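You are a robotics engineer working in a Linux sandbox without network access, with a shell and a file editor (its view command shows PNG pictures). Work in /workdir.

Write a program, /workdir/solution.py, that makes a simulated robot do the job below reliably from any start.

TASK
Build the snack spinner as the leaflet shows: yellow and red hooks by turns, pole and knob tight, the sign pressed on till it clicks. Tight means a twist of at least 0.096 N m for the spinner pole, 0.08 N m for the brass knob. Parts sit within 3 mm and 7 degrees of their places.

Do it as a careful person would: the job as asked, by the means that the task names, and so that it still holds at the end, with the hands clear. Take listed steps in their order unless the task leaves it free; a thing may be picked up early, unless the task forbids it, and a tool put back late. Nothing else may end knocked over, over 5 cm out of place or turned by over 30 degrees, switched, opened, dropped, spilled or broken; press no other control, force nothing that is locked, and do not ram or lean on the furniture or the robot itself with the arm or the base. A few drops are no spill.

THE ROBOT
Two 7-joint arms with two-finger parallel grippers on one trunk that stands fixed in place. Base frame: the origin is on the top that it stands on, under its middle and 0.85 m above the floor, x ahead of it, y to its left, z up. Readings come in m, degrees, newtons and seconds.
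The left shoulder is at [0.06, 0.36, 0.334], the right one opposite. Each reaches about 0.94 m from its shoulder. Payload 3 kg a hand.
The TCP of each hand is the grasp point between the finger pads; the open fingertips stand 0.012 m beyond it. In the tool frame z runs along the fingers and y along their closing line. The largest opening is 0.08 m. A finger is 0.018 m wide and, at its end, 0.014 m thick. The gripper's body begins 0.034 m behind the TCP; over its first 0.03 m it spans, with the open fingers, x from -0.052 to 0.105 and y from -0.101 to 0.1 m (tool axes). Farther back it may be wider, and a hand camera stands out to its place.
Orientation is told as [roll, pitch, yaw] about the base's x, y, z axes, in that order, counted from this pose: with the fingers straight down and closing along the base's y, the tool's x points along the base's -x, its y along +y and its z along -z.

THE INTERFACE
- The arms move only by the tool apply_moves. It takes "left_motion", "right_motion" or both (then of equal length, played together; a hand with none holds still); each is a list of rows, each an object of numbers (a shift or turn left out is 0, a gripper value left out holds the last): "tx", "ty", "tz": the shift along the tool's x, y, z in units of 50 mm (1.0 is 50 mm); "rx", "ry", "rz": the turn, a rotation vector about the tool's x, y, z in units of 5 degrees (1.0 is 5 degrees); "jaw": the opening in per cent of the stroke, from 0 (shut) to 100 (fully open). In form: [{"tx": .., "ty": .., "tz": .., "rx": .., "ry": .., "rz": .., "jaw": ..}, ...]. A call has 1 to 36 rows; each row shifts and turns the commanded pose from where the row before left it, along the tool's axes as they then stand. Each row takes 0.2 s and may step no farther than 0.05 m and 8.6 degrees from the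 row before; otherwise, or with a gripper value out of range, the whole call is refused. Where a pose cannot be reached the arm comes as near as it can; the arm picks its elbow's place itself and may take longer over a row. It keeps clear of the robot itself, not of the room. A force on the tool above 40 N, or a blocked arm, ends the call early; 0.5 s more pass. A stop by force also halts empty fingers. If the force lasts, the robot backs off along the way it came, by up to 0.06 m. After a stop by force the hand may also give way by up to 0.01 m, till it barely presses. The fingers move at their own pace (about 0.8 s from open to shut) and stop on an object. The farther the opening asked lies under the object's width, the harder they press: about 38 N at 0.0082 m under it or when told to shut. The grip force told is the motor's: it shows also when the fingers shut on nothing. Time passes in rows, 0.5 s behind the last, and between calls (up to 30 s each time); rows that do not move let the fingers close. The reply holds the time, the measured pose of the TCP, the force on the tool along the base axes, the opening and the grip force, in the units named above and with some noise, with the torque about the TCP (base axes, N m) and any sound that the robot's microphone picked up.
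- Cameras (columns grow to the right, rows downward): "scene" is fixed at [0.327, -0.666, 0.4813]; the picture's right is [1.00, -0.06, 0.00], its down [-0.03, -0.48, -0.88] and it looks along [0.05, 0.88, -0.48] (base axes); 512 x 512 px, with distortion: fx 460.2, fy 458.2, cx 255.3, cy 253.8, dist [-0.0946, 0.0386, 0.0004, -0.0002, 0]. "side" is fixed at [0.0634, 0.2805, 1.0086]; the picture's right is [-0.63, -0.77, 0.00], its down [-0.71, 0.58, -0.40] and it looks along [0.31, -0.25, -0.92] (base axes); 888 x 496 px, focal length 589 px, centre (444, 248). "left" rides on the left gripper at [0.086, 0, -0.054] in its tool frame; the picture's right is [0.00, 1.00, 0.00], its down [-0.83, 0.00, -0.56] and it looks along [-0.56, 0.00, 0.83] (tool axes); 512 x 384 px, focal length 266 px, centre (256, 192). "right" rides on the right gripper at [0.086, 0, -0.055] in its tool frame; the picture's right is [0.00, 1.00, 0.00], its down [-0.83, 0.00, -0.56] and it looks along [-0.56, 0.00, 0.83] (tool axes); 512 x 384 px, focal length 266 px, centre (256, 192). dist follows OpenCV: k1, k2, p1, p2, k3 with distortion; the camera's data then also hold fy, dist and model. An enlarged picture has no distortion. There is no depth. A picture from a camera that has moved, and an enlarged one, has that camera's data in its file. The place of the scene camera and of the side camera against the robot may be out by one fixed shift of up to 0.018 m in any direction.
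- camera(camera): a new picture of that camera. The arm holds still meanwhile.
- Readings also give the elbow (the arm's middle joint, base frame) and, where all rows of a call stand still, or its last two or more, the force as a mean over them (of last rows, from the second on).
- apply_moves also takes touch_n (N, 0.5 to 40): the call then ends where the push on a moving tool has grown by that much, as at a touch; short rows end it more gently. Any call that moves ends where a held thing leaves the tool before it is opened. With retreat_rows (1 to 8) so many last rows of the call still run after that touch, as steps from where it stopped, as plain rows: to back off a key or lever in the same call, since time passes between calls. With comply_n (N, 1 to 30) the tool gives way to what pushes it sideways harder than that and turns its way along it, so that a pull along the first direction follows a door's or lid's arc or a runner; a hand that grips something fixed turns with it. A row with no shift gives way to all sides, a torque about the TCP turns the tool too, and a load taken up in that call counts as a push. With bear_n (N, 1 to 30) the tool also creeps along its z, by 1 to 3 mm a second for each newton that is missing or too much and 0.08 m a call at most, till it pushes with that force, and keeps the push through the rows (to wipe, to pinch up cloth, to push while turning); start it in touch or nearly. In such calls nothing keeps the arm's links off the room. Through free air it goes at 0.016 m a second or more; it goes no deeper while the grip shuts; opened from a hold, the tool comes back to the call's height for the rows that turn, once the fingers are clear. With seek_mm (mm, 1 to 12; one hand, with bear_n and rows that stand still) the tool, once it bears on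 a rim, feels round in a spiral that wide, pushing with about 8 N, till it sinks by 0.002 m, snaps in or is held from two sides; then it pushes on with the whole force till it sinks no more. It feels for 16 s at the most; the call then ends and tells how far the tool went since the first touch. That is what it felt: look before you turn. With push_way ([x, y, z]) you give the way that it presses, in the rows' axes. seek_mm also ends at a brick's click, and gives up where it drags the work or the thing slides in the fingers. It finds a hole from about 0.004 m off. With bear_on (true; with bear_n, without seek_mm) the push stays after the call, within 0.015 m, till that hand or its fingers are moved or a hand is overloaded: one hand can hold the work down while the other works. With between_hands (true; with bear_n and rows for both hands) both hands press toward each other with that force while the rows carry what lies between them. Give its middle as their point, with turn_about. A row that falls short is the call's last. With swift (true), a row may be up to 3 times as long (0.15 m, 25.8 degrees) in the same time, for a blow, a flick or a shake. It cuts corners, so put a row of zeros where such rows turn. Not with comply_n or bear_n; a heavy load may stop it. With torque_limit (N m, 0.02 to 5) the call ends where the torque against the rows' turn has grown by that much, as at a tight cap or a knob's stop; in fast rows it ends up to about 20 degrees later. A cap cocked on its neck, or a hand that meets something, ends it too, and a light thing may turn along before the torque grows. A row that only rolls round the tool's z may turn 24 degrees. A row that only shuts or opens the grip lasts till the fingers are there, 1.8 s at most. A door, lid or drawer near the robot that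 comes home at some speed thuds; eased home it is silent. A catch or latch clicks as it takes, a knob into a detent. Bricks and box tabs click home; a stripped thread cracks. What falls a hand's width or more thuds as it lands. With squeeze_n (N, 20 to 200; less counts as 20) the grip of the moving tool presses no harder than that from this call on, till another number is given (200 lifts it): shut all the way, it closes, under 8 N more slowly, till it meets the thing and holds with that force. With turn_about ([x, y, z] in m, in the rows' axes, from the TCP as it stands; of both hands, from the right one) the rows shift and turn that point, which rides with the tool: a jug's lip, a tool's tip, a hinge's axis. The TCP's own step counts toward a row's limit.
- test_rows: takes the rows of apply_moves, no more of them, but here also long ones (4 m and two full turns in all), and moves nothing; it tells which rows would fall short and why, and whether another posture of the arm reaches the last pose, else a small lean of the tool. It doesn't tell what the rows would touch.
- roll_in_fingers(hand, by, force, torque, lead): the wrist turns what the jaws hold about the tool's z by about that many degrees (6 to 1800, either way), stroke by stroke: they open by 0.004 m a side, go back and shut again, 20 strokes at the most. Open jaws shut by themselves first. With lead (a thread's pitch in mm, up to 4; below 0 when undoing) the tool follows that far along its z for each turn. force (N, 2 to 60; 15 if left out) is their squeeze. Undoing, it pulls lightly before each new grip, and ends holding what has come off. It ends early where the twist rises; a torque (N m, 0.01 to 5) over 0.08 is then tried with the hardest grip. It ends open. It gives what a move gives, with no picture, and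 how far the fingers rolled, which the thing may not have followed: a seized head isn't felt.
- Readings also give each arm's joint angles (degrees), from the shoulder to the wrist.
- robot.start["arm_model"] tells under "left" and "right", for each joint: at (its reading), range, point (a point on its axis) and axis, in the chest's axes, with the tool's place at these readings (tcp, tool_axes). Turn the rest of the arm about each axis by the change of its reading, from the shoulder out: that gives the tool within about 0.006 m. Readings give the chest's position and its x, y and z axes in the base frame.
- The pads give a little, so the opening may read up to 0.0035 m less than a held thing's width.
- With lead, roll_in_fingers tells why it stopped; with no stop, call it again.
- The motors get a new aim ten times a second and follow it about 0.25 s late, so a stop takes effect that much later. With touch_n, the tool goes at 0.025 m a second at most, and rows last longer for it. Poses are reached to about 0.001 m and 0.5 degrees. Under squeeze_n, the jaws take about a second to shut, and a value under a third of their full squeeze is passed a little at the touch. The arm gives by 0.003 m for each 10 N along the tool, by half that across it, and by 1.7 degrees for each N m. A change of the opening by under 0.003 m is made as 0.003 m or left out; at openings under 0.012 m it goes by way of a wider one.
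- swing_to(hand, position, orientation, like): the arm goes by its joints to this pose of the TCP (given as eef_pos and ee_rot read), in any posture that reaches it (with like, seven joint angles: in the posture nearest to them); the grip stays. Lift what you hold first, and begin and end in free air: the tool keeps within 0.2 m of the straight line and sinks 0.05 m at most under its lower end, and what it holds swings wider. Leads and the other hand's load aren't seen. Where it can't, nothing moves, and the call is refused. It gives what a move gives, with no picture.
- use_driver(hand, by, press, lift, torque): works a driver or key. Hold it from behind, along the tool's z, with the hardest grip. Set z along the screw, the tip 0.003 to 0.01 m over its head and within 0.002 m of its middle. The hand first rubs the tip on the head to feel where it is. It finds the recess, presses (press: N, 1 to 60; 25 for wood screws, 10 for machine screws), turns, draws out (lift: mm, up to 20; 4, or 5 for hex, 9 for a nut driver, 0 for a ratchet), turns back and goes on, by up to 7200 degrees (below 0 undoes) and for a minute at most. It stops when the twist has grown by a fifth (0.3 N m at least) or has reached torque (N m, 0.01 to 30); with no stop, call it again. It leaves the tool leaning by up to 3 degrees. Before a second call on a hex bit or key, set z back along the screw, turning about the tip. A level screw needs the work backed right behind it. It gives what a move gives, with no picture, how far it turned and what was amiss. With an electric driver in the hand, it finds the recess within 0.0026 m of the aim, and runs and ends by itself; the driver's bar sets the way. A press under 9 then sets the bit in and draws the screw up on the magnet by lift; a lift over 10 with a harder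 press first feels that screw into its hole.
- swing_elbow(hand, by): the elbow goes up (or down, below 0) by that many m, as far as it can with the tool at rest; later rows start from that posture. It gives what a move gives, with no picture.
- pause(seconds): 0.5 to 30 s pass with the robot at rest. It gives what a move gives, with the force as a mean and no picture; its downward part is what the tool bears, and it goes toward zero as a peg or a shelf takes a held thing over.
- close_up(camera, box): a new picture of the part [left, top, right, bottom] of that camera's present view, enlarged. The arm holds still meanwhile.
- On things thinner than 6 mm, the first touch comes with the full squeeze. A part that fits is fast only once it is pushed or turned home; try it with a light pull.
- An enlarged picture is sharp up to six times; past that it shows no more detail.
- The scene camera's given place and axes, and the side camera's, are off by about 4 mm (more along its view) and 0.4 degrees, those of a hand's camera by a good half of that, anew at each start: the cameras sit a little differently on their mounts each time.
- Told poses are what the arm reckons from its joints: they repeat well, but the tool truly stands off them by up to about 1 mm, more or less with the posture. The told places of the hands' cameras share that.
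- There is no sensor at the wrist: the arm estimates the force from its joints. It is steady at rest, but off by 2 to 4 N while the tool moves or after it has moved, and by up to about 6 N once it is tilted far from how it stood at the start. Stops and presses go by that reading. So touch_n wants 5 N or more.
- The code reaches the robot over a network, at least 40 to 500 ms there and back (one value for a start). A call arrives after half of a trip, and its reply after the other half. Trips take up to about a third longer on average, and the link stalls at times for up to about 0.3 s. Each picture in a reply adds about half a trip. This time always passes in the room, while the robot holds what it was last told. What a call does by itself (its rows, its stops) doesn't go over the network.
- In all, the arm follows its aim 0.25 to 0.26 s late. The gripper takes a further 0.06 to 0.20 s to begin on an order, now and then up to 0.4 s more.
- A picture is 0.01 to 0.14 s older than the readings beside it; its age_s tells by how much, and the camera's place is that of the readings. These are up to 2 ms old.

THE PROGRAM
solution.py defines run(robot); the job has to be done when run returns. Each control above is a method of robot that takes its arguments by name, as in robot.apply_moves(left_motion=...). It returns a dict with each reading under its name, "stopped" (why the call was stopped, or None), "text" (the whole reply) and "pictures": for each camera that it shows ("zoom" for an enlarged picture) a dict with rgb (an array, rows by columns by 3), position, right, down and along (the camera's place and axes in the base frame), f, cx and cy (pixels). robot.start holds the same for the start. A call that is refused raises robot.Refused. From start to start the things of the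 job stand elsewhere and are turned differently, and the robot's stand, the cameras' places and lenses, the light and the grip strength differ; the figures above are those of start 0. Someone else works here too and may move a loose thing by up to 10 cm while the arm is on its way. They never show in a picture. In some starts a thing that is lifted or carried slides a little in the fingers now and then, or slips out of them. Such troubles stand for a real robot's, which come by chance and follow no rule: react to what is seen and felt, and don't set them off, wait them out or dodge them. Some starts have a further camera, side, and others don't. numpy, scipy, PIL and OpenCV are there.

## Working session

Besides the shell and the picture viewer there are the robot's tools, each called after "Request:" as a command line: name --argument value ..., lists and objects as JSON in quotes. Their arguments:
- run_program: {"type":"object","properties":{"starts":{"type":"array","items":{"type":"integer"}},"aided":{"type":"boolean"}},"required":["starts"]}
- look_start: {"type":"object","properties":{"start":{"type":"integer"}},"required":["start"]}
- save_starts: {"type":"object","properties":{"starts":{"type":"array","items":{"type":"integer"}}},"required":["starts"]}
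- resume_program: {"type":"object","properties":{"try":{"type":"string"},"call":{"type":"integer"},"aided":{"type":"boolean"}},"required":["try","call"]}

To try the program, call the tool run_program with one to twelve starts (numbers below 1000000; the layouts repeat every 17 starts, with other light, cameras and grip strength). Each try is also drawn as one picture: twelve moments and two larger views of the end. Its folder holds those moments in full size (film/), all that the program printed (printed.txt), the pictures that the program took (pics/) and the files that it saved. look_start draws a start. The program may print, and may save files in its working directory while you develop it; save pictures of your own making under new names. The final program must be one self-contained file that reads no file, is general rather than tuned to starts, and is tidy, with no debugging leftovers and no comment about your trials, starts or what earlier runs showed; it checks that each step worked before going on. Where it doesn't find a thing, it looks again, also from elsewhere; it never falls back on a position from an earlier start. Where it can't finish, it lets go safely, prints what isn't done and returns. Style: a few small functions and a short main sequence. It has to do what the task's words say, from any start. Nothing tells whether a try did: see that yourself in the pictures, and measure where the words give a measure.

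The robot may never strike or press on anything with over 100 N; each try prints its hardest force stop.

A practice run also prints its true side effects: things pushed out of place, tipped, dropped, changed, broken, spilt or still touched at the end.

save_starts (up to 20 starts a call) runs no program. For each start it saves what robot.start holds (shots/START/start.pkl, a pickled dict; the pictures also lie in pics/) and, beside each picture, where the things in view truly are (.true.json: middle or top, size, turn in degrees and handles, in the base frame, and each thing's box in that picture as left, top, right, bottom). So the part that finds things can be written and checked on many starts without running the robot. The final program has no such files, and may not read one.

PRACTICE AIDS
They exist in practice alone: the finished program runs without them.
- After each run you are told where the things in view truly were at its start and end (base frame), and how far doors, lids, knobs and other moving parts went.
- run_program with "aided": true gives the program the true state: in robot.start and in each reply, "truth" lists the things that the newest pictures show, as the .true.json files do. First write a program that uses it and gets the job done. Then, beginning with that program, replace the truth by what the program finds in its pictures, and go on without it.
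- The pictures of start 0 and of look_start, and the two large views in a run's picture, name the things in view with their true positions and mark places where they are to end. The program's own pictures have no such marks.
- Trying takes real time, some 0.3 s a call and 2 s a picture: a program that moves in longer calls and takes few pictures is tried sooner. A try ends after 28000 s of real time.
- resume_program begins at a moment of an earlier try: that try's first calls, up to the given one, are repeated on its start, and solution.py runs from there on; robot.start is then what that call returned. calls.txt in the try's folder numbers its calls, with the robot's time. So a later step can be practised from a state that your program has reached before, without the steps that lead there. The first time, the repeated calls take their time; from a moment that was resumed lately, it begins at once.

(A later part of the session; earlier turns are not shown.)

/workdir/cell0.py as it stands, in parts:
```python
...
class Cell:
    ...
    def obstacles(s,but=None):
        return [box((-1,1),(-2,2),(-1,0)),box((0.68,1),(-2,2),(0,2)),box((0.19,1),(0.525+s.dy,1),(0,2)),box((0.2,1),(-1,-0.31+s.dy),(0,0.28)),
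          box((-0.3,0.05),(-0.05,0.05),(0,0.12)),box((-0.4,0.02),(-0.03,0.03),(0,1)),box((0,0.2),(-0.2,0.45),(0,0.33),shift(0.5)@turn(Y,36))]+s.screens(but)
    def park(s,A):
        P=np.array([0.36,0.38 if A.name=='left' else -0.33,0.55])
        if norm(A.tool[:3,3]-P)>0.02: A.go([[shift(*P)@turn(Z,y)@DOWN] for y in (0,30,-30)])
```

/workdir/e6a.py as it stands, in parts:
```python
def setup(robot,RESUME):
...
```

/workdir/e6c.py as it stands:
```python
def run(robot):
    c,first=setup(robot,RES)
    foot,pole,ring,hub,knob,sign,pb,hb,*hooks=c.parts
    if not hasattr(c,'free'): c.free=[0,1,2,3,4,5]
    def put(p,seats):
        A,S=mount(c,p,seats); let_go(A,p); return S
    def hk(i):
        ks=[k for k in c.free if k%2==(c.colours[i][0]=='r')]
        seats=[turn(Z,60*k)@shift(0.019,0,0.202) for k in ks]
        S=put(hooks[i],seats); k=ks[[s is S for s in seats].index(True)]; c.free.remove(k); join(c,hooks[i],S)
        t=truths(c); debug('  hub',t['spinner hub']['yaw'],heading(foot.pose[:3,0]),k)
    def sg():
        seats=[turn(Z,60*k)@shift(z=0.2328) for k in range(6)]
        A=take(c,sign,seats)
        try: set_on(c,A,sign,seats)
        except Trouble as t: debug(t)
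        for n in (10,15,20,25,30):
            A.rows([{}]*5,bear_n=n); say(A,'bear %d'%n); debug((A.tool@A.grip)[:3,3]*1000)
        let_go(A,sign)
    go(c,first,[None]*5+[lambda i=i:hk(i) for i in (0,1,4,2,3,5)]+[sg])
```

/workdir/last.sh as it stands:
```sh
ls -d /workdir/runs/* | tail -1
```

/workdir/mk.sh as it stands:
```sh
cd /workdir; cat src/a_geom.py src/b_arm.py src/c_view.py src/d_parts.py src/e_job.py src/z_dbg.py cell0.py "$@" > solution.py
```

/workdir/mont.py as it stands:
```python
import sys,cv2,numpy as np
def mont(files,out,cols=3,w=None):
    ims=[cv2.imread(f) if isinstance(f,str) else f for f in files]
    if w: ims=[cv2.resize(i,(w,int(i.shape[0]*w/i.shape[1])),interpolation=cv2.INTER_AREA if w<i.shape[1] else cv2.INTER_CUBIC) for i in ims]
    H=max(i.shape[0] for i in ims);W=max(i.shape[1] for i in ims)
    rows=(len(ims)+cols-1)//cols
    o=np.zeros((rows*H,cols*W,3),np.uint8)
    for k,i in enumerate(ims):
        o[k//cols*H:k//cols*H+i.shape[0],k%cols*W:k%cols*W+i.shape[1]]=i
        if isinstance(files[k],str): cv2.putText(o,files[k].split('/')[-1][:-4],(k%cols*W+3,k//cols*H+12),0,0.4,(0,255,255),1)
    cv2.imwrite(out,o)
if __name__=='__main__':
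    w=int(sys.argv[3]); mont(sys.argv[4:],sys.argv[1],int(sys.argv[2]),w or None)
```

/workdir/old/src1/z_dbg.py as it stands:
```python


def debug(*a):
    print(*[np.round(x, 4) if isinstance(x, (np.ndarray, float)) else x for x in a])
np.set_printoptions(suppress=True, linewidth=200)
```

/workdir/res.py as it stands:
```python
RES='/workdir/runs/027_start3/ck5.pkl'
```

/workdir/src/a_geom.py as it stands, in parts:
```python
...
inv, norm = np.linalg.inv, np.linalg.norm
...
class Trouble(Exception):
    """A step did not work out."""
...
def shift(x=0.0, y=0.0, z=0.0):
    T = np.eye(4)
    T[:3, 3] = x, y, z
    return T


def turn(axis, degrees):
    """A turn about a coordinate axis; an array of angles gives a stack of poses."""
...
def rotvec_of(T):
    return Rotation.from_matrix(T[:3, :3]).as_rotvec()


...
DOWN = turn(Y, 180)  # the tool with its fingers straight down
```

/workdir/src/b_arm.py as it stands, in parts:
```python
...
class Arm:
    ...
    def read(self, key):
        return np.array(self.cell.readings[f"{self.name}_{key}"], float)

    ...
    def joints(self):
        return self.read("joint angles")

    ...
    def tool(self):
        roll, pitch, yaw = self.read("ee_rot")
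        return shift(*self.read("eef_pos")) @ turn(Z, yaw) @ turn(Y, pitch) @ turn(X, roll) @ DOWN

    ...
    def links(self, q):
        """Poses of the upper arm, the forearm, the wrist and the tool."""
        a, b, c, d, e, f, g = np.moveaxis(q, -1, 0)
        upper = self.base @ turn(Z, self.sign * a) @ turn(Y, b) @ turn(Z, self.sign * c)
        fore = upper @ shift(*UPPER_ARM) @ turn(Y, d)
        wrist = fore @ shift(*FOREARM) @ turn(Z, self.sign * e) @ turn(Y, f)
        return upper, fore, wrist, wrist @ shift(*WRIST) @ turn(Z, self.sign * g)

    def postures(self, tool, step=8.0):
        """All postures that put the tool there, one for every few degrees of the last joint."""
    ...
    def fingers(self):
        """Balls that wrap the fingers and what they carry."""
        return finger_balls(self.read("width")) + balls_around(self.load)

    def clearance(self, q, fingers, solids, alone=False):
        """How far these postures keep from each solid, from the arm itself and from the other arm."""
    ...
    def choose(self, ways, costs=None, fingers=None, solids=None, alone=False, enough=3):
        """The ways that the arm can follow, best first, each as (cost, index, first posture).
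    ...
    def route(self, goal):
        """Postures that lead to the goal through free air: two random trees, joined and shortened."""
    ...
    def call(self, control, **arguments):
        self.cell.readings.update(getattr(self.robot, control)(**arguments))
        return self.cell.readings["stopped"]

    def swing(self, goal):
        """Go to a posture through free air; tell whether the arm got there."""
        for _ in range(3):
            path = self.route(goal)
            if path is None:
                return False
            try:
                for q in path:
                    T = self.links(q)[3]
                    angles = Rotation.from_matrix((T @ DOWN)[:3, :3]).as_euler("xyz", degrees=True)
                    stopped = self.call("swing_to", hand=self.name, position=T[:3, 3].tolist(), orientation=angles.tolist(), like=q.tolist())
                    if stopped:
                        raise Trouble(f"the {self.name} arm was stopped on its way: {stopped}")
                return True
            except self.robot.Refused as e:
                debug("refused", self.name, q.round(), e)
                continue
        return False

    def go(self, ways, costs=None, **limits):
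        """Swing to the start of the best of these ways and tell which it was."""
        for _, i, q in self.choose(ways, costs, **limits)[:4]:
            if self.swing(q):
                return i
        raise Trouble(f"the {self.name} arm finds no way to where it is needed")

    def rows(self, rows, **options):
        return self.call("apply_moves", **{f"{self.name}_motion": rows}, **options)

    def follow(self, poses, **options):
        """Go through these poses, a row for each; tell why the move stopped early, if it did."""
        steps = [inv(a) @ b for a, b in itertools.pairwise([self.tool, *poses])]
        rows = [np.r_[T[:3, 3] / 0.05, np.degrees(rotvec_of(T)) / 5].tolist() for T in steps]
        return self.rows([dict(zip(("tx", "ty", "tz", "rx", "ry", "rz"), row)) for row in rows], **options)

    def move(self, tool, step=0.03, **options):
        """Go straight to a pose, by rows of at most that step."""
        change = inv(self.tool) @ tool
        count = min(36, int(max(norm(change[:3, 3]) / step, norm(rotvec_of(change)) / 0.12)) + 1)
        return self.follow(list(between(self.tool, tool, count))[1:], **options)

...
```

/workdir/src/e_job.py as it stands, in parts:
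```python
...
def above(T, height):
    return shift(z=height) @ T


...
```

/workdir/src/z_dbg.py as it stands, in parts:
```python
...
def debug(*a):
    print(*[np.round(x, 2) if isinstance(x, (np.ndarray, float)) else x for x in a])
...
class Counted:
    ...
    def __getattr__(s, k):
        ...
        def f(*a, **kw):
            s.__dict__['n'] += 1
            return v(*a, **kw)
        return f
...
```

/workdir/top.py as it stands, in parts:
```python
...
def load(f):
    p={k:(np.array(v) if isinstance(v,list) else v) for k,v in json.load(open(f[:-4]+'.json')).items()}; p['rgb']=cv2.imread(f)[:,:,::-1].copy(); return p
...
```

Request:
resume_program --try "027_start3" --call 424 --aided true

```text
start 3: the program crashed; ended at 570 s after 35 calls; force stops 0; side effects: none; picture: runs/028_start3/film.png
truly, at the start (base frame, m): spinner foot middle [0.274, 0.104, 0.018], turned -131.0 degrees; bearing ring middle [0.259, -0.153, 0.014], turned 135.0 degrees; spinner hub middle [0.356, -0.095, 0.021], turned -87.0 degrees; yellow hook middle [0.245, 0.354, 0.023], turned -90.0 degrees; yellow hook middle [0.285, 0.354, 0.023], turned -90.0 degrees; red hook middle [0.325, 0.354, 0.023], turned -90.0 degrees; red hook middle [0.365, 0.354, 0.023], turned -90.0 degrees; yellow hook middle [0.405, 0.354, 0.023], turned -90.0 degrees; red hook middle [0.445, 0.354, 0.023], turned -90.0 degrees; spinner pole middle [0.389, -0.163, 0.106], turned -87.0 degrees; brass knob middle [0.325, -0.174, 0.023], turned 39.0 degrees; snack sign middle [0.447, -0.116, 0.042], turned -87.0 degrees; spinner leaflet middle [0.62, 0.066, 0.133], turned -88.0 degrees; right curtain middle [0.176, 0.723, 0.359], slid to 0.6446 (shut 0.0, open 0.806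); hook board middle [0.345, 0.35, 0.011], turned -90.0 degrees; bean packet middle [0.18, 0.59, 0.06], turned -90.0 degrees
truly, at the end (base frame, m): spinner foot middle [0.274, 0.104, 0.018], turned -132.0 degrees; bearing ring middle [0.274, 0.104, 0.176], turned -131.0 degrees; spinner hub middle [0.274, 0.104, 0.191], turned -71.0 degrees; yellow hook middle [0.245, 0.354, 0.023], turned -90.0 degrees; yellow hook middle [0.285, 0.354, 0.023], turned -90.0 degrees; red hook middle [0.325, 0.354, 0.023], turned -90.0 degrees; red hook middle [0.365, 0.354, 0.023], turned -90.0 degrees; yellow hook middle [0.405, 0.354, 0.023], turned -90.0 degrees; red hook middle [0.445, 0.354, 0.023], turned -90.0 degrees; spinner pole middle [0.274, 0.104, 0.118], turned 63.0 degrees; brass knob middle [0.274, 0.104, 0.224], turned -24.0 degrees; snack sign middle [0.449, -0.117, 0.042], turned -86.0 degrees; spinner leaflet middle [0.62, 0.066, 0.133], turned -88.0 degrees; crown cap middle [0.392, -0.351, 0.273], turned -76.0 degrees; right curtain middle [0.176, 0.723, 0.359], slid to 0.6446 (shut 0.0, open 0.806)
truly, parts that move: right curtain slides from 0 (shut) to 806 (open) mm: 644.6 at the start, 644.6 to 644.6 on the way, 644.6 at the end; ring pull turns from 0 (shut) to 85 (open) degrees: -0 at the start, -0 to -0 on the way, -0 at the end
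 right [ 72.  48.   4.  87.   2.  30. -17.] it found no way there; nothing moved
refused right [ 72.  48.   4.  87.   2.  30. -17.] it found no way there; nothing moved
refused left [  18.    7.   13.  168.  133.  -20. -193.] it found no way there; nothing moved
refused left [  18.    7.   13.  168.  133.  -20. -193.] it found no way there; nothing moved
refused left [  18.    7.   13.  168.  133.  -20. -193.] it found no way there; nothing moved
refused left [ 47.   8. -18. 166. 143. -18. -25.] it found no way there; nothing moved
refused left [ 47.   8. -18. 166. 143. -18. -25.] it found no way there; nothing moved
refused left [ 47.   8. -18. 166. 143. -18. -25.] it found no way there; nothing moved
refused right [  68.   49.    9.   87.   -5.   30. -193.] it found no way there; nothing moved
refused right [  68.   49.    9.   87.   -5.   30. -193.] it found no way there; nothing moved
refused right [  68.   49.    9.   87.   -5.   30. -193.] it found no way there; nothing moved
Traceback (most recent call last):
  File "solution.py", line 947, in run
    go(c,first,[None]*5+[lambda i=i:hk(i) for i in (0,1,4,2,3,5)]+[sg])
    ~~^^^^^^^^^^^^^^^^^^^^^^^^^^^^^^^^^^^^^^^^^^^^^^^^^^^^^^^^^^^^^^^^^
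  File "solution.py", line 925, in go
    save_state(c,k); f()
                     ~^^
  File "solution.py", line 947, in <lambda>
    go(c,first,[None]*5+[lambda i=i:hk(i) for i in (0,1,4,2,3,5)]+[sg])
                                    ~~^^^
  File "solution.py", line 937, in hk
    S=put(hooks[i],seats); k=ks[[s is S for s in seats].index(True)]; c.free.remove(k); join(c,hooks[i],S)
  File "solution.py", line 933, in put
    A,S=mount(c,p,seats); let_go(A,p); return S
        ~~~~~^^^^^^^^^^^
  File "solution.py", line 921, in mount
    A=take(c,part,seats); return A,set_on(c,A,part,seats,then)
  File "solution.py", line 720, in take
    arm, hold = reach_for(cell, part, part.holds, seats)
                ~~~~~~~~~^^^^^^^^^^^^^^^^^^^^^^^^^^^^^^^
  File "solution.py", line 709, in reach_for
    arm, hold = plan_grip(cell, part, holds, seats, then)
                ~~~~~~~~~^^^^^^^^^^^^^^^^^^^^^^^^^^^^^^^^
  File "solution.py", line 704, in plan_grip
    raise Trouble(f"no hand can take the {part.name}")
<run_path>.Trouble: no hand can take the hook
```

```bash
cd /workdir && cut -c1-200 $(sh last.sh)/printed.txt | head -90
```

```text
== checkpoint 5 call 424 t 537.8
refused right [  62.   57.   20.   69.  -20.   57. -185.] it found no way there; nothing moved
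refused right [  62.   57.   20.   69.  -20.   57. -185.] it found no way there; nothing moved
refused right [  62.   57.   20.   69.  -20.   57. -185.] it found no way there; nothing moved
refused right [ 57.  60.  29.  69. -30.  59.  -1.] it found no way there; nothing moved
refused right [ 57.  60.  29.  69. -30.  59.  -1.] it found no way there; nothing moved
refused right [ 57.  60.  29.  69. -30.  59.  -1.] it found no way there; nothing moved
refused right [ 72.  48.   4.  87.   2.  30. -17.] it found no way there; nothing moved
refused right [ 72.  48.   4.  87.   2.  30. -17.] it found no way there; nothing moved
refused right [ 72.  48.   4.  87.   2.  30. -17.] it found no way there; nothing moved
refused left [  18.    7.   13.  168.  133.  -20. -193.] it found no way there; nothing moved
refused left [  18.    7.   13.  168.  133.  -20. -193.] it found no way there; nothing moved
refused left [  18.    7.   13.  168.  133.  -20. -193.] it found no way there; nothing moved
refused left [ 47.   8. -18. 166. 143. -18. -25.] it found no way there; nothing moved
refused left [ 47.   8. -18. 166. 143. -18. -25.] it found no way there; nothing moved
refused left [ 47.   8. -18. 166. 143. -18. -25.] it found no way there; nothing moved
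refused right [  68.   49.    9.   87.   -5.   30. -193.] it found no way there; nothing moved
refused right [  68.   49.    9.   87.   -5.   30. -193.] it found no way there; nothing moved
refused right [  68.   49.    9.   87.   -5.   30. -193.] it found no way there; nothing moved
Traceback (most recent call last):
  File "solution.py", line 947, in run
    go(c,first,[None]*5+[lambda i=i:hk(i) for i in (0,1,4,2,3,5)]+[sg])
    ~~^^^^^^^^^^^^^^^^^^^^^^^^^^^^^^^^^^^^^^^^^^^^^^^^^^^^^^^^^^^^^^^^^
  File "solution.py", line 925, in go
    save_state(c,k); f()
                     ~^^
  File "solution.py", line 947, in <lambda>
    go(c,first,[None]*5+[lambda i=i:hk(i) for i in (0,1,4,2,3,5)]+[sg])
                                    ~~^^^
  File "solution.py", line 937, in hk
    S=put(hooks[i],seats); k=ks[[s is S for s in seats].index(True)]; c.free.remove(k); join(c,hooks[i],S)
  File "solution.py", line 933, in put
    A,S=mount(c,p,seats); let_go(A,p); return S
        ~~~~~^^^^^^^^^^^
  File "solution.py", line 921, in mount
    A=take(c,part,seats); return A,set_on(c,A,part,seats,then)
  File "solution.py", line 720, in take
    arm, hold = reach_for(cell, part, part.holds, seats)
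                ~~~~~~~~~^^^^^^^^^^^^^^^^^^^^^^^^^^^^^^^
  File "solution.py", line 709, in reach_for
    arm, hold = plan_grip(cell, part, holds, seats, then)
                ~~~~~~~~~^^^^^^^^^^^^^^^^^^^^^^^^^^^^^^^^
  File "solution.py", line 704, in plan_grip
    raise Trouble(f"no hand can take the {part.name}")
<run_path>.Trouble: no hand can take the hook
```

```bash
cd /workdir && tail -36 runs/028_start3/calls.txt | tr '\n' ';'; python3 mont.py /tmp/m.png 3 512 $(ls runs/028_start3/film/* | tail -3)
```

```text
406 515.2 s apply_moves;407 516.1 s apply_moves;408 517.0 s apply_moves;409 517.9 s apply_moves;410 518.8 s apply_moves;411 520.9 s apply_moves;412 523.5 s apply_moves;413 523.7 s camera;414 524.8 s apply_moves;415 527.2 s apply_moves;416 528.1 s apply_moves;417 529.0 s apply_moves;418 529.9 s apply_moves;419 530.7 s apply_moves;420 532.6 s apply_moves;421 535.1 s apply_moves;422 535.2 s camera;423 536.4 s apply_moves;424 537.8 s apply_moves;425 539.3 s apply_moves;426 540.5 s swing_to;427 543.7 s swing_to;428 545.0 s apply_moves;429 546.4 s apply_moves;430 548.7 s swing_to;431 550.7 s swing_to;432 552.0 s apply_moves;433 554.3 s swing_to;434 556.7 s swing_to;435 558.1 s apply_moves;436 560.2 s swing_to;437 562.6 s swing_to;438 564.4 s swing_to;439 566.1 s swing_to;440 567.0 s apply_moves;441 569.9 s swing_to;
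```

View /workdir/runs/028_start3/film.png

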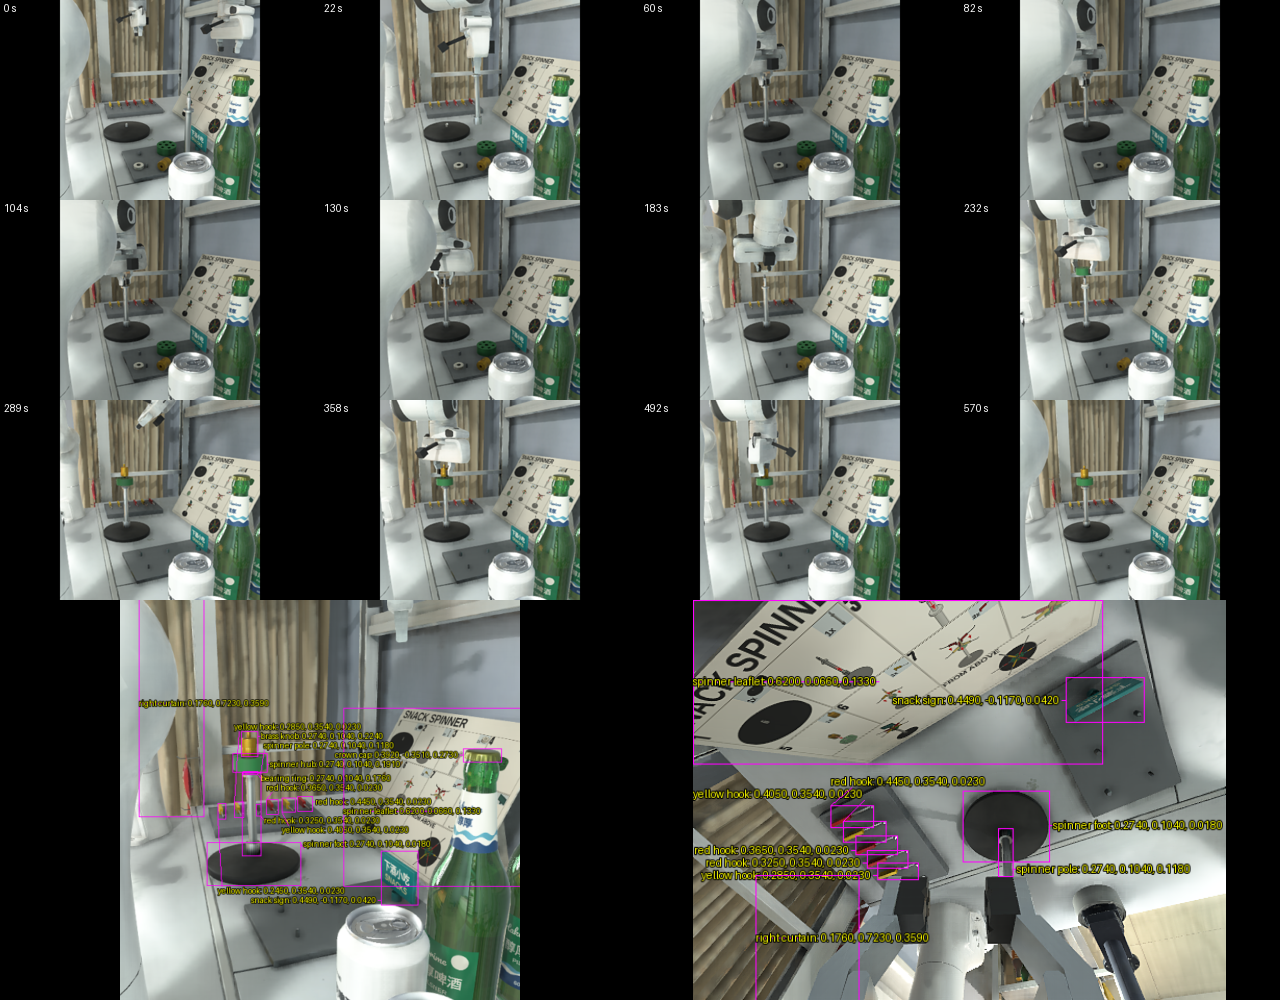

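```bash
cd /workdir && python3 - <<'E'
s=open('src/z_dbg.py').read()
s=s.replace("""            s.__dict__['n'] += 1
            return v(*a, **kw)""","""            out = v(*a, **kw); s.__dict__['n'] += 1
            return out""")
open('src/z_dbg.py','w').write(s)
E
cat > e7.py <<'E'
def run(robot):
    c,first=setup(robot,RES); R,L=c.arms
    def sw(A,T,like=None):
        ang=Rotation.from_matrix((T@DOWN)[:3,:3]).as_euler('xyz',degrees=True)
        try: A.call('swing_to',hand=A.name,position=T[:3,3].tolist(),orientation=ang.tolist(),**({'like':list(map(float,like))} if like is not None else {})); return True
        except robot.Refused as e: return False
    debug(L.joints,L.tool[:3,3],R.joints,R.tool[:3,3])
    for goal in ([57,60,29,69,-30,59,-1],[72,48,4,87,2,30,-17]):
        goal=np.array(goal,float); G=R.links(goal)[3]; debug('goal',G[:3,3])
        q=R.choose([[above(G,0.25)]])[0][2]; debug(R.swing(q),R.joints,R.tool[:3,3])
        for h in (0.2,0.15,0.1,0.07,0.04,0.02,0):
            P=R.postures(above(G,h)); q=P[abs(P-goal).max(1).argmin()]
            ok=sw(R,above(G,h),q); debug(h,ok,q.round(),R.clearance(q,R.fingers(),c.obstacles())[-4:]*1000, ok or sw(R,above(G,h)),R.joints.round())
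        debug(R.move(G),R.tool[:3,3],R.joints.round(),c.readings['text'][:150])
        R.move(above(G,0.25))
E
sh mk.sh e6a.py res.py e7.py
```

```text
(no output)
```

Request:
resume_program --try "027_start3" --call 424

```text
start 3: the program crashed; ended at 538 s after 0 calls; force stops 0; side effects: none; picture: runs/029_start3/film.png
truly, at the start (base frame, m): spinner foot middle [0.274, 0.104, 0.018], turned -131.0 degrees; bearing ring middle [0.259, -0.153, 0.014], turned 135.0 degrees; spinner hub middle [0.356, -0.095, 0.021], turned -87.0 degrees; yellow hook middle [0.245, 0.354, 0.023], turned -90.0 degrees; yellow hook middle [0.285, 0.354, 0.023], turned -90.0 degrees; red hook middle [0.325, 0.354, 0.023], turned -90.0 degrees; red hook middle [0.365, 0.354, 0.023], turned -90.0 degrees; yellow hook middle [0.405, 0.354, 0.023], turned -90.0 degrees; red hook middle [0.445, 0.354, 0.023], turned -90.0 degrees; spinner pole middle [0.389, -0.163, 0.106], turned -87.0 degrees; brass knob middle [0.325, -0.174, 0.023], turned 39.0 degrees; snack sign middle [0.447, -0.116, 0.042], turned -87.0 degrees; spinner leaflet middle [0.62, 0.066, 0.133], turned -88.0 degrees; right curtain middle [0.176, 0.723, 0.359], slid to 0.6446 (shut 0.0, open 0.806); hook board middle [0.345, 0.35, 0.011], turned -90.0 degrees; bean packet middle [0.18, 0.59, 0.06], turned -90.0 degrees
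truly, at the end (base frame, m): spinner foot middle [0.274, 0.104, 0.018], turned -132.0 degrees; bearing ring middle [0.274, 0.104, 0.176], turned -131.0 degrees; spinner hub middle [0.274, 0.104, 0.191], turned -71.0 degrees; yellow hook middle [0.245, 0.354, 0.023], turned -90.0 degrees; yellow hook middle [0.285, 0.354, 0.023], turned -90.0 degrees; red hook middle [0.325, 0.354, 0.023], turned -90.0 degrees; red hook middle [0.365, 0.354, 0.023], turned -90.0 degrees; yellow hook middle [0.405, 0.354, 0.023], turned -90.0 degrees; red hook middle [0.445, 0.354, 0.023], turned -90.0 degrees; spinner pole middle [0.274, 0.104, 0.118], turned 63.0 degrees; brass knob middle [0.274, 0.104, 0.224], turned -24.0 degrees; snack sign middle [0.449, -0.117, 0.042], turned -86.0 degrees; pole board middle [0.36, -0.123, 0.011], turned -86.0 degrees; hook board middle [0.345, 0.35, 0.011], turned -90.0 degrees; spinner leaflet middle [0.62, 0.066, 0.133], turned -88.0 degrees; right curtain middle [0.176, 0.723, 0.359], slid to 0.6446 (shut 0.0, open 0.806)
truly, parts that move: right curtain slides from 0 (shut) to 806 (open) mm: 644.6 at the start, 644.6 to 644.6 on the way, 644.6 at the end
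[  1.4 -43.2  -2.9 124.9  -2.2  98.3  -1. ] [0.36 0.38 0.55] [ 26.5  -3.1  38.3 130.1   3.4  52.5  28.3] [0.27 0.1  0.28]
goal [0.24 0.37 0.08]
Traceback (most recent call last):
  File "solution.py", line 937, in run
    q=R.choose([[above(G,0.25)]])[0][2]; debug(R.swing(q),R.joints,R.tool[:3,3])
      ~~~~~~~~~~~~~~~~~~~~~~~~~~~^^^
IndexError: list index out of range
```

```bash
cd /workdir && cat > e7.py <<'E'
def run(robot):
    c,first=setup(robot,RES); R,L=c.arms
    def sw(A,T,like=None):
        ang=Rotation.from_matrix((T@DOWN)[:3,:3]).as_euler('xyz',degrees=True)
        try: A.call('swing_to',hand=A.name,position=T[:3,3].tolist(),orientation=ang.tolist(),**({'like':list(map(float,like))} if like is not None else {})); return True
        except robot.Refused as e: return False
    for lq in (None,[0,-70,0,125,0,90,-45]):
      if lq: lq=np.array(lq,float); debug('left',L.swing(lq),L.joints,L.tool[:3,3],L.read('elbow')); robot.camera(camera='side');robot.camera(camera='scene')
      for goal in ([57,60,29,69,-30,59,-1],):
        goal=np.array(goal,float); G=R.links(goal)[3]; debug('goal',G[:3,3])
        H=shift(0.08,-0.1,0.27)@G
        q=R.choose([[H]])[0][2]; debug(R.swing(q),R.joints,R.tool[:3,3])
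        for d in ((0.08,-0.06,0.2),(0.08,-0.03,0.1),(0.08,0,0.05),(0.08,0,0),(0.04,0,0),(0,0,0)):
            T=shift(*d)@G
            P=R.postures(T); q=P[abs(P-goal).max(1).argmin()]
            ok=sw(R,T,q); debug(d,ok,q.round(),R.clearance(q,R.fingers(),c.obstacles())[-4:]*1000, ok or sw(R,T),R.joints.round())
        debug(R.move(G),R.tool[:3,3],R.joints.round(),c.readings['text'][:150])
        R.move(shift(0.08,0,0.05)@G); R.move(H)
E
sh mk.sh e6a.py res.py e7.py
```

```text
(no output)
```

Request:
resume_program --try "027_start3" --call 424

```text
start 3: the program crashed; ended at 538 s after 0 calls; force stops 0; side effects: none; picture: runs/030_start3/film.png
truly, at the start (base frame, m): spinner foot middle [0.274, 0.104, 0.018], turned -131.0 degrees; bearing ring middle [0.259, -0.153, 0.014], turned 135.0 degrees; spinner hub middle [0.356, -0.095, 0.021], turned -87.0 degrees; yellow hook middle [0.245, 0.354, 0.023], turned -90.0 degrees; yellow hook middle [0.285, 0.354, 0.023], turned -90.0 degrees; red hook middle [0.325, 0.354, 0.023], turned -90.0 degrees; red hook middle [0.365, 0.354, 0.023], turned -90.0 degrees; yellow hook middle [0.405, 0.354, 0.023], turned -90.0 degrees; red hook middle [0.445, 0.354, 0.023], turned -90.0 degrees; spinner pole middle [0.389, -0.163, 0.106], turned -87.0 degrees; brass knob middle [0.325, -0.174, 0.023], turned 39.0 degrees; snack sign middle [0.447, -0.116, 0.042], turned -87.0 degrees; spinner leaflet middle [0.62, 0.066, 0.133], turned -88.0 degrees; right curtain middle [0.176, 0.723, 0.359], slid to 0.6446 (shut 0.0, open 0.806); hook board middle [0.345, 0.35, 0.011], turned -90.0 degrees; bean packet middle [0.18, 0.59, 0.06], turned -90.0 degrees
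truly, at the end (base frame, m): spinner foot middle [0.274, 0.104, 0.018], turned -132.0 degrees; bearing ring middle [0.274, 0.104, 0.176], turned -131.0 degrees; spinner hub middle [0.274, 0.104, 0.191], turned -71.0 degrees; yellow hook middle [0.245, 0.354, 0.023], turned -90.0 degrees; yellow hook middle [0.285, 0.354, 0.023], turned -90.0 degrees; red hook middle [0.325, 0.354, 0.023], turned -90.0 degrees; red hook middle [0.365, 0.354, 0.023], turned -90.0 degrees; yellow hook middle [0.405, 0.354, 0.023], turned -90.0 degrees; red hook middle [0.445, 0.354, 0.023], turned -90.0 degrees; spinner pole middle [0.274, 0.104, 0.118], turned 63.0 degrees; brass knob middle [0.274, 0.104, 0.224], turned -24.0 degrees; snack sign middle [0.449, -0.117, 0.042], turned -86.0 degrees; pole board middle [0.36, -0.123, 0.011], turned -86.0 degrees; hook board middle [0.345, 0.35, 0.011], turned -90.0 degrees; spinner leaflet middle [0.62, 0.066, 0.133], turned -88.0 degrees; right curtain middle [0.176, 0.723, 0.359], slid to 0.6446 (shut 0.0, open 0.806)
truly, parts that move: right curtain slides from 0 (shut) to 806 (open) mm: 644.6 at the start, 644.6 to 644.6 on the way, 644.6 at the end
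goal [0.24 0.37 0.08]
Traceback (most recent call last):
  File "solution.py", line 939, in run
    q=R.choose([[H]])[0][2]; debug(R.swing(q),R.joints,R.tool[:3,3])
      ~~~~~~~~~~~~~~~^^^
IndexError: list index out of range
```

```bash
cd /workdir && cut -c1-200 $(sh last.sh)/printed.txt | head -12
```

```text
goal [0.24 0.37 0.08]
Traceback (most recent call last):
  File "solution.py", line 939, in run
    q=R.choose([[H]])[0][2]; debug(R.swing(q),R.joints,R.tool[:3,3])
      ~~~~~~~~~~~~~~~^^^
IndexError: list index out of range
```

```bash
cd /workdir && cat > off.py <<'E'
import pickle,json,glob,time,sys
for f in ('src/a_geom','src/b_arm','src/c_view','src/d_parts','src/e_job','src/z_dbg','cell0','e6a'): exec(open(f'/workdir/{f}.py').read())
class Fake:
    def __init__(s,n): s.start=pickle.load(open(f'shots/{n}/start.pkl','rb'))
def things(n):
    out={}
    for f in glob.glob(f'shots/{n}/pics/*.true.json'):
        for t in json.load(open(f))['things']: out[t['name'],tuple(t['centre'])]=t
    return list(out.values())
E
cat > t.py <<'E'
exec(open('off.py').read())
c,_=setup(Fake(3),'runs/027_start3/ck5.pkl'); R,L=c.arms
goal=np.array([57,60,29,69,-30,59,-1.]); G=R.links(goal)[3]
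for lq in (L.joints,[0,-70,0,125,0,90,-45],[0,-60,0,90,0,90,-45],[0,-45,0,60,0,60,-45],[0,-30,0,40,0,60,-45]):
    lq=np.array(lq,float); c.readings['left_joint angles']=lq
    print(lq,[T[:3,3].round(2) for T in L.links(lq)[1:]],L.links(lq)[3][:3,2].round(1), L.clearance(lq,L.fingers(),c.obstacles()).min().round(3))
    print('   ',[R.clearance(np.array(g,float),R.fingers(),c.obstacles())[-1].round(3) for g in (goal,[62,57,20,69,-20,57,-185],[72,48,4,87,2,30,-17])],len(R.choose([[shift(0.08,-0.1,0.27)@G]])))
E
python3 t.py; python3 -c "
import pickle,numpy as np
for n in range(17):
    s=pickle.load(open(f'/workdir/shots/{n}/start.pkl','rb')); p=s['pictures']; print(n,np.round(p['scene']['position'],2),np.round(p['side']['position'],2) if 'side' in p else None,s['left_joint angles'],s['left_eef_pos'])"
```

```text
[  1.4 -43.2  -2.9 124.9  -2.2  98.3  -1. ] [array([-0.1 ,  0.37,  0.62]), array([0.27, 0.38, 0.76]), array([0.36, 0.38, 0.55])] [-0.  0. -1.] 0.038
    [np.float64(-0.0), np.float64(0.005), np.float64(0.001)] 0
[  0. -70.   0. 125.   0.  90. -45.] [array([-0.21,  0.36,  0.52]), array([0.06, 0.36, 0.81]), array([0.25, 0.36, 0.69])] [ 0.6  0.  -0.8] 0.065
    [np.float64(-0.0), np.float64(0.003), np.float64(-0.0)] 1
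[  0. -60.   0.  90.   0.  90. -45.] [array([-0.17,  0.36,  0.56]), array([-0.05,  0.36,  0.94]), array([0.17, 0.36, 0.91])] [ 0.9  0.  -0.5] 0.087
    [np.float64(-0.0), np.float64(0.003), np.float64(-0.0)] 1
[  0. -45.   0.  60.   0.  60. -45.] [array([-0.11,  0.36,  0.62]), array([-0.09,  0.36,  1.01]), array([0.09, 0.36, 1.15])] [1.  0.  0.3] 0.123
    [np.float64(-0.0), np.float64(0.003), np.float64(-0.0)] 1
[  0. -30.   0.  40.   0.  60. -45.] [array([-0.03,  0.36,  0.65]), array([-0.04,  0.36,  1.04]), array([0.12, 0.36, 1.19])] [0.9 0.  0.3] 0.123
    [np.float64(-0.0), np.float64(0.003), np.float64(-0.0)] 1
0 [ 0.33 -0.67  0.48] [0.06 0.28 1.01] [-30.9, -26.1, 2.2, 152.2, 1.3, 53.9, -29.6] [0.3949, 0.543, 0.2875]
1 [-0.27 -0.44  0.38] [0.12 0.11 1.01] [-22.4, -30.8, -0.5, 152.0, -0.4, 58.7, -22.5] [0.3996, 0.5035, 0.3126]
2 [ 0.27 -0.69  0.45] [0.1  0.21 1.03] [-20.9, -24.6, 0.6, 141.3, 0.3, 63.3, -20.5] [0.4463, 0.5019, 0.3495]
3 [ 0.15 -0.65  0.34] [ 0.61 -0.46  0.66] [-20.2, -31.6, -0.5, 145.8, -0.3, 65.8, -20.5] [0.4122, 0.4935, 0.3566]
4 [ 0.29 -0.67  0.42] [0.12 0.03 1.  ] [-11.7, -46.9, -2.3, 157.6, -1.8, 69.2, -12.6] [0.3529, 0.4343, 0.3439]
5 [ 0.32 -0.67  0.5 ] [0.11 0.25 1.03] [-19.5, -23.1, -0.1, 142.9, -0.1, 60.1, -19.5] [0.4503, 0.4989, 0.3306]
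6 [ 0.2  -0.66  0.45] [-0.09 -0.24  0.83] [-27.7, -33.3, 0.7, 156.4, 0.4, 57.0, -27.5] [0.372, 0.5187, 0.2957]
7 [-0.11  0.89  0.42] [ 0.15 -0.53  0.6 ] [-19.4, -25.5, -0.3, 140.9, -0.1, 64.6, -19.6] [0.4446, 0.4978, 0.3571]
8 [ 0.14 -0.56  0.52] [-0.06  0.7   0.78] [-33.5, -29.7, 2.0, 151.1, 1.2, 58.7, -32.4] [0.3791, 0.5545, 0.3128]
9 [ 0.22 -0.65  0.53] [-0.04  0.7   0.72] [-18.7, -15.2, 1.4, 148.6, 0.5, 46.7, -17.8] [0.4613, 0.485, 0.2499]
10 [ 0.1  -0.68  0.32] [ 0.5  -0.76  0.95] [-26.1, -37.3, 3.9, 158.2, 2.8, 59.1, -24.4] [0.3696, 0.4857, 0.3013]
11 [ 0.26 -0.66  0.4 ] [-0.07  0.65  0.79] [-19.3, -23.9, -0.1, 141.0, 0.0, 63.0, -19.3] [0.4514, 0.4973, 0.3481]
12 [ 0.31 -0.71  0.45] [-0.11  0.64  0.67] [0.2, -33.6, -0.8, 148.5, -0.4, 65.1, -0.2] [0.425, 0.3638, 0.3494]
13 [ 0.09 -0.67  0.53] [ 0.27 -1.2   1.14] [-15.0, -28.4, -0.9, 145.4, -0.5, 63.1, -15.6] [0.4348, 0.4673, 0.3434]
14 [ 0.09 -0.97  0.62] [-0.    0.12  1.  ] [-28.6, -24.2, 3.0, 150.5, 1.5, 53.7, -26.8] [0.4136, 0.5287, 0.2879]
15 [ 0.3  -0.68  0.38] [-0.04  0.65  0.78] [-18.8, -18.9, 1.4, 144.6, 0.6, 54.4, -17.7] [0.4642, 0.4857, 0.2956]
16 [-0.29  0.62  0.46] [0.05 0.13 0.99] [-6.8, -34.7, -1.2, 148.1, -0.8, 66.7, -7.5] [0.4174, 0.4113, 0.3572]
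```

```bash
cd /workdir && python3 - <<'E'
s=open('src/b_arm.py').read()
a=s.index('    def swing(self'); b=s.index('    def go(self')
s=s[:a]+'''    def swing(self, goal):
        """Go to a posture through free air; tell whether the arm got there."""
        for _ in range(3):
            path = self.route(goal)
            if path is None:
                return False
            if all(self.hop(q) for q in path):
                return True
        return False

    def hop(self, q):
        """Go to a nearby posture by the joints or, close to the robot itself, by rows."""
        T = self.links(q)[3]
        angles = Rotation.from_matrix((T @ DOWN)[:3, :3]).as_euler("xyz", degrees=True)
        try:
            stopped = self.call("swing_to", hand=self.name, position=T[:3, 3].tolist(), orientation=angles.tolist(), like=q.tolist())
        except self.robot.Refused as e:
            debug("refused", self.name, self.joints.round(), q.round())
            poses = self.links(np.linspace(self.joints, q, 37)[1:])[3]
            stopped = self.follow(poses)
            debug("  rows", self.joints.round(), (self.tool - T)[:3, 3] * 1000, stopped)
        if stopped:
            raise Trouble(f"the {self.name} arm was stopped on its way: {stopped}")
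        return abs(self.joints - q).max() < 20 and norm((self.tool - T)[:3, 3]) < 0.01

'''+s[b:]
open('src/b_arm.py','w').write(s)
s=open('cell0.py').read()
a=s.index('    def park(')
s=s[:a]+'''    def park(s,A):
        q=np.array([0,-65,0,115,0,85,-45.])
        if abs(A.joints-q).max()>10: A.swing(q)
'''
open('cell0.py','w').write(s)
E
sh mk.sh e6a.py res.py e6c.py
```

```text
(no output)
```

Request:
resume_program --try "027_start3" --call 424 --aided true

```text
start 3: the program crashed; ended at 736 s after 64 calls; force stops 0; side effects: none; picture: runs/031_start3/film.png
truly, at the start (base frame, m): spinner foot middle [0.274, 0.104, 0.018], turned -131.0 degrees; bearing ring middle [0.259, -0.153, 0.014], turned 135.0 degrees; spinner hub middle [0.356, -0.095, 0.021], turned -87.0 degrees; yellow hook middle [0.245, 0.354, 0.023], turned -90.0 degrees; yellow hook middle [0.285, 0.354, 0.023], turned -90.0 degrees; red hook middle [0.325, 0.354, 0.023], turned -90.0 degrees; red hook middle [0.365, 0.354, 0.023], turned -90.0 degrees; yellow hook middle [0.405, 0.354, 0.023], turned -90.0 degrees; red hook middle [0.445, 0.354, 0.023], turned -90.0 degrees; spinner pole middle [0.389, -0.163, 0.106], turned -87.0 degrees; brass knob middle [0.325, -0.174, 0.023], turned 39.0 degrees; snack sign middle [0.447, -0.116, 0.042], turned -87.0 degrees; spinner leaflet middle [0.62, 0.066, 0.133], turned -88.0 degrees; right curtain middle [0.176, 0.723, 0.359], slid to 0.6446 (shut 0.0, open 0.806); hook board middle [0.345, 0.35, 0.011], turned -90.0 degrees; bean packet middle [0.18, 0.59, 0.06], turned -90.0 degrees
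truly, at the end (base frame, m): spinner foot middle [0.274, 0.104, 0.018], turned -132.0 degrees; bearing ring middle [0.274, 0.104, 0.176], turned -131.0 degrees; spinner hub middle [0.274, 0.104, 0.191], turned -71.0 degrees; yellow hook middle [0.245, 0.354, 0.023], turned -90.0 degrees; yellow hook middle [0.285, 0.354, 0.023], turned -90.0 degrees; red hook middle [0.325, 0.354, 0.023], turned -90.0 degrees; red hook middle [0.365, 0.354, 0.023], turned -90.0 degrees; yellow hook middle [0.405, 0.354, 0.023], turned -90.0 degrees; red hook middle [0.445, 0.354, 0.023], turned -90.0 degrees; spinner pole middle [0.274, 0.104, 0.118], turned 63.0 degrees; brass knob middle [0.274, 0.104, 0.224], turned -24.0 degrees; snack sign middle [0.449, -0.117, 0.042], turned -86.0 degrees; hook board middle [0.345, 0.35, 0.011], turned -90.0 degrees; bean packet middle [0.18, 0.59, 0.06], turned -90.0 degrees; bean packet middle [0.18, 0.59, -0.085], turned -84.0 degrees; right curtain middle [0.176, 0.723, 0.359], slid to 0.6446 (shut 0.0, open 0.806)
truly, parts that move: right curtain slides from 0 (shut) to 806 (open) mm: 644.6 at the start, 644.6 to 644.6 on the way, 644.6 at the end
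left [ -3.  -1.  29. 164. 143. -20. -67.] [ 47.   8. -18. 166. 143. -18. -25.]
  rows [ -1.   3.  29. 165. 140. -19. -45.] [ 16.4  -15.66  11.08] None
refused left [ 26. -10.   3. 166. 150. -17. -41.] [ 47.   8. -18. 166. 143. -18. -25.]
  rows [ 25.  -4.   3. 166. 149. -17. -38.] [ 20.8  -38.56  26.28] None
refused left [  8. -45.   1. 132.  50.  51. -43.] [  0. -65.   0. 115.   0.  85. -45.]
  rows [ -7. -65.   1. 115.   5.  85. -50.] [-0.9  0.5  0.1] None
refused right [  39.   11.   13.   96.   -6.   48. -142.] [  68.   49.    9.   87.   -5.   30. -193.]
  rows [  57.   48.   20.   88.  -19.   32. -182.] [19.   -3.56 21.28] None
refused right [  57.   48.   20.   88.  -19.   32. -182.] [  68.   49.    9.   87.   -5.   30. -193.]
  rows [  57.   49.   20.   87.  -20.   32. -182.] [18.8  -2.36 20.18] None
refused right [  57.   49.   20.   87.  -20.   32. -182.] [  68.   49.    9.   87.   -5.   30. -193.]
  rows [  57.   49.   20.   87.  -20.   32. -182.] [17.7  -2.06 20.48] None
Traceback (most recent call last):
  File "solution.py", line 953, in run
    go(c,first,[None]*5+[lambda i=i:hk(i) for i in (0,1,4,2,3,5)]+[sg])
    ~~^^^^^^^^^^^^^^^^^^^^^^^^^^^^^^^^^^^^^^^^^^^^^^^^^^^^^^^^^^^^^^^^^
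  File "solution.py", line 931, in go
    save_state(c,k); f()
                     ~^^
  File "solution.py", line 953, in <lambda>
    go(c,first,[None]*5+[lambda i=i:hk(i) for i in (0,1,4,2,3,5)]+[sg])
                                    ~~^^^
  File "solution.py", line 943, in hk
    S=put(hooks[i],seats); k=ks[[s is S for s in seats].index(True)]; c.free.remove(k); join(c,hooks[i],S)
  File "solution.py", line 939, in put
    A,S=mount(c,p,seats); let_go(A,p); return S
        ~~~~~^^^^^^^^^^^
  File "solution.py", line 927, in mount
    A=take(c,part,seats); return A,set_on(c,A,part,seats,then)
  File "solution.py", line 726, in take
    arm, hold = reach_for(cell, part, part.holds, seats)
                ~~~~~~~~~^^^^^^^^^^^^^^^^^^^^^^^^^^^^^^^
  File "solution.py", line 715, in reach_for
    arm, hold = plan_grip(cell, part, holds, seats, then)
                ~~~~~~~~~^^^^^^^^^^^^^^^^^^^^^^^^^^^^^^^^
  File "solution.py", line 710, in plan_grip
    raise Trouble(f"no hand can take the {part.name}")
<run_path>.Trouble: no hand can take the hook
```

```bash
cd /workdir && cut -c1-200 $(sh last.sh)/printed.txt | head -90
```

```text
== checkpoint 5 call 424 t 537.8
refused left [  1. -43.  -3. 125.  -2.  98.  -1.] [  0. -65.   0. 115.   0.  85. -45.]
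  rows [ 15. -65.  -2. 115. -11.  86. -35.] [-0.7  0.4 -0. ] None
refused right [ 45.  29.  31.  97. -10.  54. -84.] [  62.   57.   20.   69.  -20.   57. -185.]
  rows [  50.   58.   37.   72.  -34.   60. -163.] [ 6.2 -8.9 26.6] None
refused right [  52.   41.    7.   80.  -16.   77. -191.] [  62.   57.   20.   69.  -20.   57. -185.]
  rows [  64.   56.   15.   70.  -16.   58. -187.] [ 17.5 -12.4   4.6] None
refused right [  64.   56.   15.   70.  -16.   58. -187.] [  62.   57.   20.   69.  -20.   57. -185.]
  rows [  64.   56.   15.   70.  -16.   58. -187.] [ 17.7 -12.4   4.8] None
refused right [  65.   60.    9.   55.  -34.   62. -158.] [ 57.  60.  29.  69. -30.  59.  -1.]
  rows [ 70.  57.   7.  68. -11.  56. -31.] [23.6  1.   2.8] None
refused right [ 63.  57.  11.  67. -28.  64. -13.] [ 57.  60.  29.  69. -30.  59.  -1.]
  rows [ 64.  57.  17.  69. -21.  58.  -7.] [ 23.1 -11.7  -6.1] None
refused right [ 64.  57.  17.  69. -21.  58.  -7.] [ 57.  60.  29.  69. -30.  59.  -1.]
  rows [ 64.  57.  17.  69. -21.  58.  -7.] [ 23.2 -11.7  -6. ] None
refused right [ 61.  34.  -0.  86. -14.  45.   6.] [ 72.  48.   4.  87.   2.  30. -17.]
  rows [ 63.  48.  13.  87. -12.  32.  -8.] [18.9  -3.26 15.08] None
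refused right [ 63.  48.  13.  87. -12.  32.  -8.] [ 72.  48.   4.  87.   2.  30. -17.]
  rows [ 63.  48.  13.  87. -12.  32.  -8.] [19.1  -3.36 15.18] None
refused right [ 63.  48.  13.  87. -12.  32.  -8.] [ 72.  48.   4.  87.   2.  30. -17.]
  rows [ 63.  48.  13.  87. -12.  32.  -8.] [19.1  -3.36 15.18] None
refused right [ 21. -27.   4. 106.  -4.  68. -32.] [  0. -65.   0. 115.   0.  85. -45.]
  rows [ 14. -65.  -1. 115. -10.  86. -36.] [ 0.5  1.7 -0.9] None
refused left [  13.  -17.    8.  150.   88.   16. -143.] [  18.    7.   13.  168.  133.  -20. -193.]
  rows [  -8.    6.   40.  168.  123.  -19. -180.] [21.8  -9.56 -0.02] None
refused left [  -8.    6.   40.  168.  123.  -19. -180.] [  18.    7.   13.  168.  133.  -20. -193.]
  rows [  -8.    6.   40.  168.  123.  -19. -180.] [21.9  -9.56 -0.12] None
refused left [  -8.    6.   40.  168.  123.  -19. -180.] [  18.    7.   13.  168.  133.  -20. -193.]
  rows [  -8.    6.   40.  168.  123.  -19. -180.] [21.9  -9.56 -0.12] None
refused left [ -3.  -1.  29. 164. 143. -20. -67.] [ 47.   8. -18. 166. 143. -18. -25.]
  rows [ -1.   3.  29. 165. 140. -19. -45.] [ 16.4  -15.66  11.08] None
refused left [ 26. -10.   3. 166. 150. -17. -41.] [ 47.   8. -18. 166. 143. -18. -25.]
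  rows [ 25.  -4.   3. 166. 149. -17. -38.] [ 20.8  -38.56  26.28] None
refused left [  8. -45.   1. 132.  50.  51. -43.] [  0. -65.   0. 115.   0.  85. -45.]
  rows [ -7. -65.   1. 115.   5.  85. -50.] [-0.9  0.5  0.1] None
refused right [  39.   11.   13.   96.   -6.   48. -142.] [  68.   49.    9.   87.   -5.   30. -193.]
  rows [  57.   48.   20.   88.  -19.   32. -182.] [19.   -3.56 21.28] None
refused right [  57.   48.   20.   88.  -19.   32. -182.] [  68.   49.    9.   87.   -5.   30. -193.]
  rows [  57.   49.   20.   87.  -20.   32. -182.] [18.8  -2.36 20.18] None
refused right [  57.   49.   20.   87.  -20.   32. -182.] [  68.   49.    9.   87.   -5.   30. -193.]
  rows [  57.   49.   20.   87.  -20.   32. -182.] [17.7  -2.06 20.48] None
Traceback (most recent call last):
  File "solution.py", line 953, in run
    go(c,first,[None]*5+[lambda i=i:hk(i) for i in (0,1,4,2,3,5)]+[sg])
    ~~^^^^^^^^^^^^^^^^^^^^^^^^^^^^^^^^^^^^^^^^^^^^^^^^^^^^^^^^^^^^^^^^^
  File "solution.py", line 931, in go
    save_state(c,k); f()
                     ~^^
  File "solution.py", line 953, in <lambda>
    go(c,first,[None]*5+[lambda i=i:hk(i) for i in (0,1,4,2,3,5)]+[sg])
                                    ~~^^^
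  File "solution.py", line 943, in hk
    S=put(hooks[i],seats); k=ks[[s is S for s in seats].index(True)]; c.free.remove(k); join(c,hooks[i],S)
  File "solution.py", line 939, in put
    A,S=mount(c,p,seats); let_go(A,p); return S
        ~~~~~^^^^^^^^^^^
  File "solution.py", line 927, in mount
    A=take(c,part,seats); return A,set_on(c,A,part,seats,then)
  File "solution.py", line 726, in take
    arm, hold = reach_for(cell, part, part.holds, seats)
                ~~~~~~~~~^^^^^^^^^^^^^^^^^^^^^^^^^^^^^^^
  File "solution.py", line 715, in reach_for
    arm, hold = plan_grip(cell, part, holds, seats, then)
                ~~~~~~~~~^^^^^^^^^^^^^^^^^^^^^^^^^^^^^^^^
  File "solution.py", line 710, in plan_grip
    raise Trouble(f"no hand can take the {part.name}")
<run_path>.Trouble: no hand can take the hook
```

```bash
cd /workdir && cat > e7.py <<'E'
def trows(A,poses):
    steps=[inv(a)@b for a,b in itertools.pairwise([A.tool,*poses])]
    rows=[dict(zip(("tx","ty","tz","rx","ry","rz"),np.r_[T[:3,3]/0.05,np.degrees(rotvec_of(T))/5].tolist())) for T in steps]
    return A.robot.test_rows(**{A.name+'_motion':rows})
def run(robot):
    c,first=setup(robot,RES); R,L=c.arms
    def sw(A,q):
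        q=np.array(q,float); T=A.links(q)[3]
        ang=Rotation.from_matrix((T@DOWN)[:3,:3]).as_euler('xyz',degrees=True)
        try: A.call('swing_to',hand=A.name,position=T[:3,3].tolist(),orientation=ang.tolist(),like=q.tolist()); ok=True
        except robot.Refused as e: ok=False
        debug(A.name,q,ok,A.joints.round(),T[:3,3],A.links(q)[1][:3,3])
    for q in ([0,-45,0,115,0,85,-45],[0,-50,0,115,0,85,-45],[0,-55,0,115,0,85,-45],[0,-60,0,115,0,85,-45],[0,-65,0,115,0,85,-45],[5,-65,10,115,10,85,-45],[0,-45,0,90,0,85,-45],[0,-45,0,70,0,85,-45],[0,-30,0,60,0,85,-45],[0,-45,0,90,0,85,-45]): sw(L,q)
    for yaw in (90,-90):
        H=shift(0.35,0.3,0.2)@turn(Z,yaw)@DOWN
        R.go([[H]]); debug(R.joints.round(),R.tool[:3,0])
        r=trows(R,[shift(0.3,0.37,0.1)@turn(Z,yaw)@DOWN,shift(0.245,0.37,0.035)@turn(Z,yaw)@DOWN]); debug({k:v for k,v in r.items() if k!='pictures'})
E
sh mk.sh e6a.py res.py e7.py
```

```text
(no output)
```

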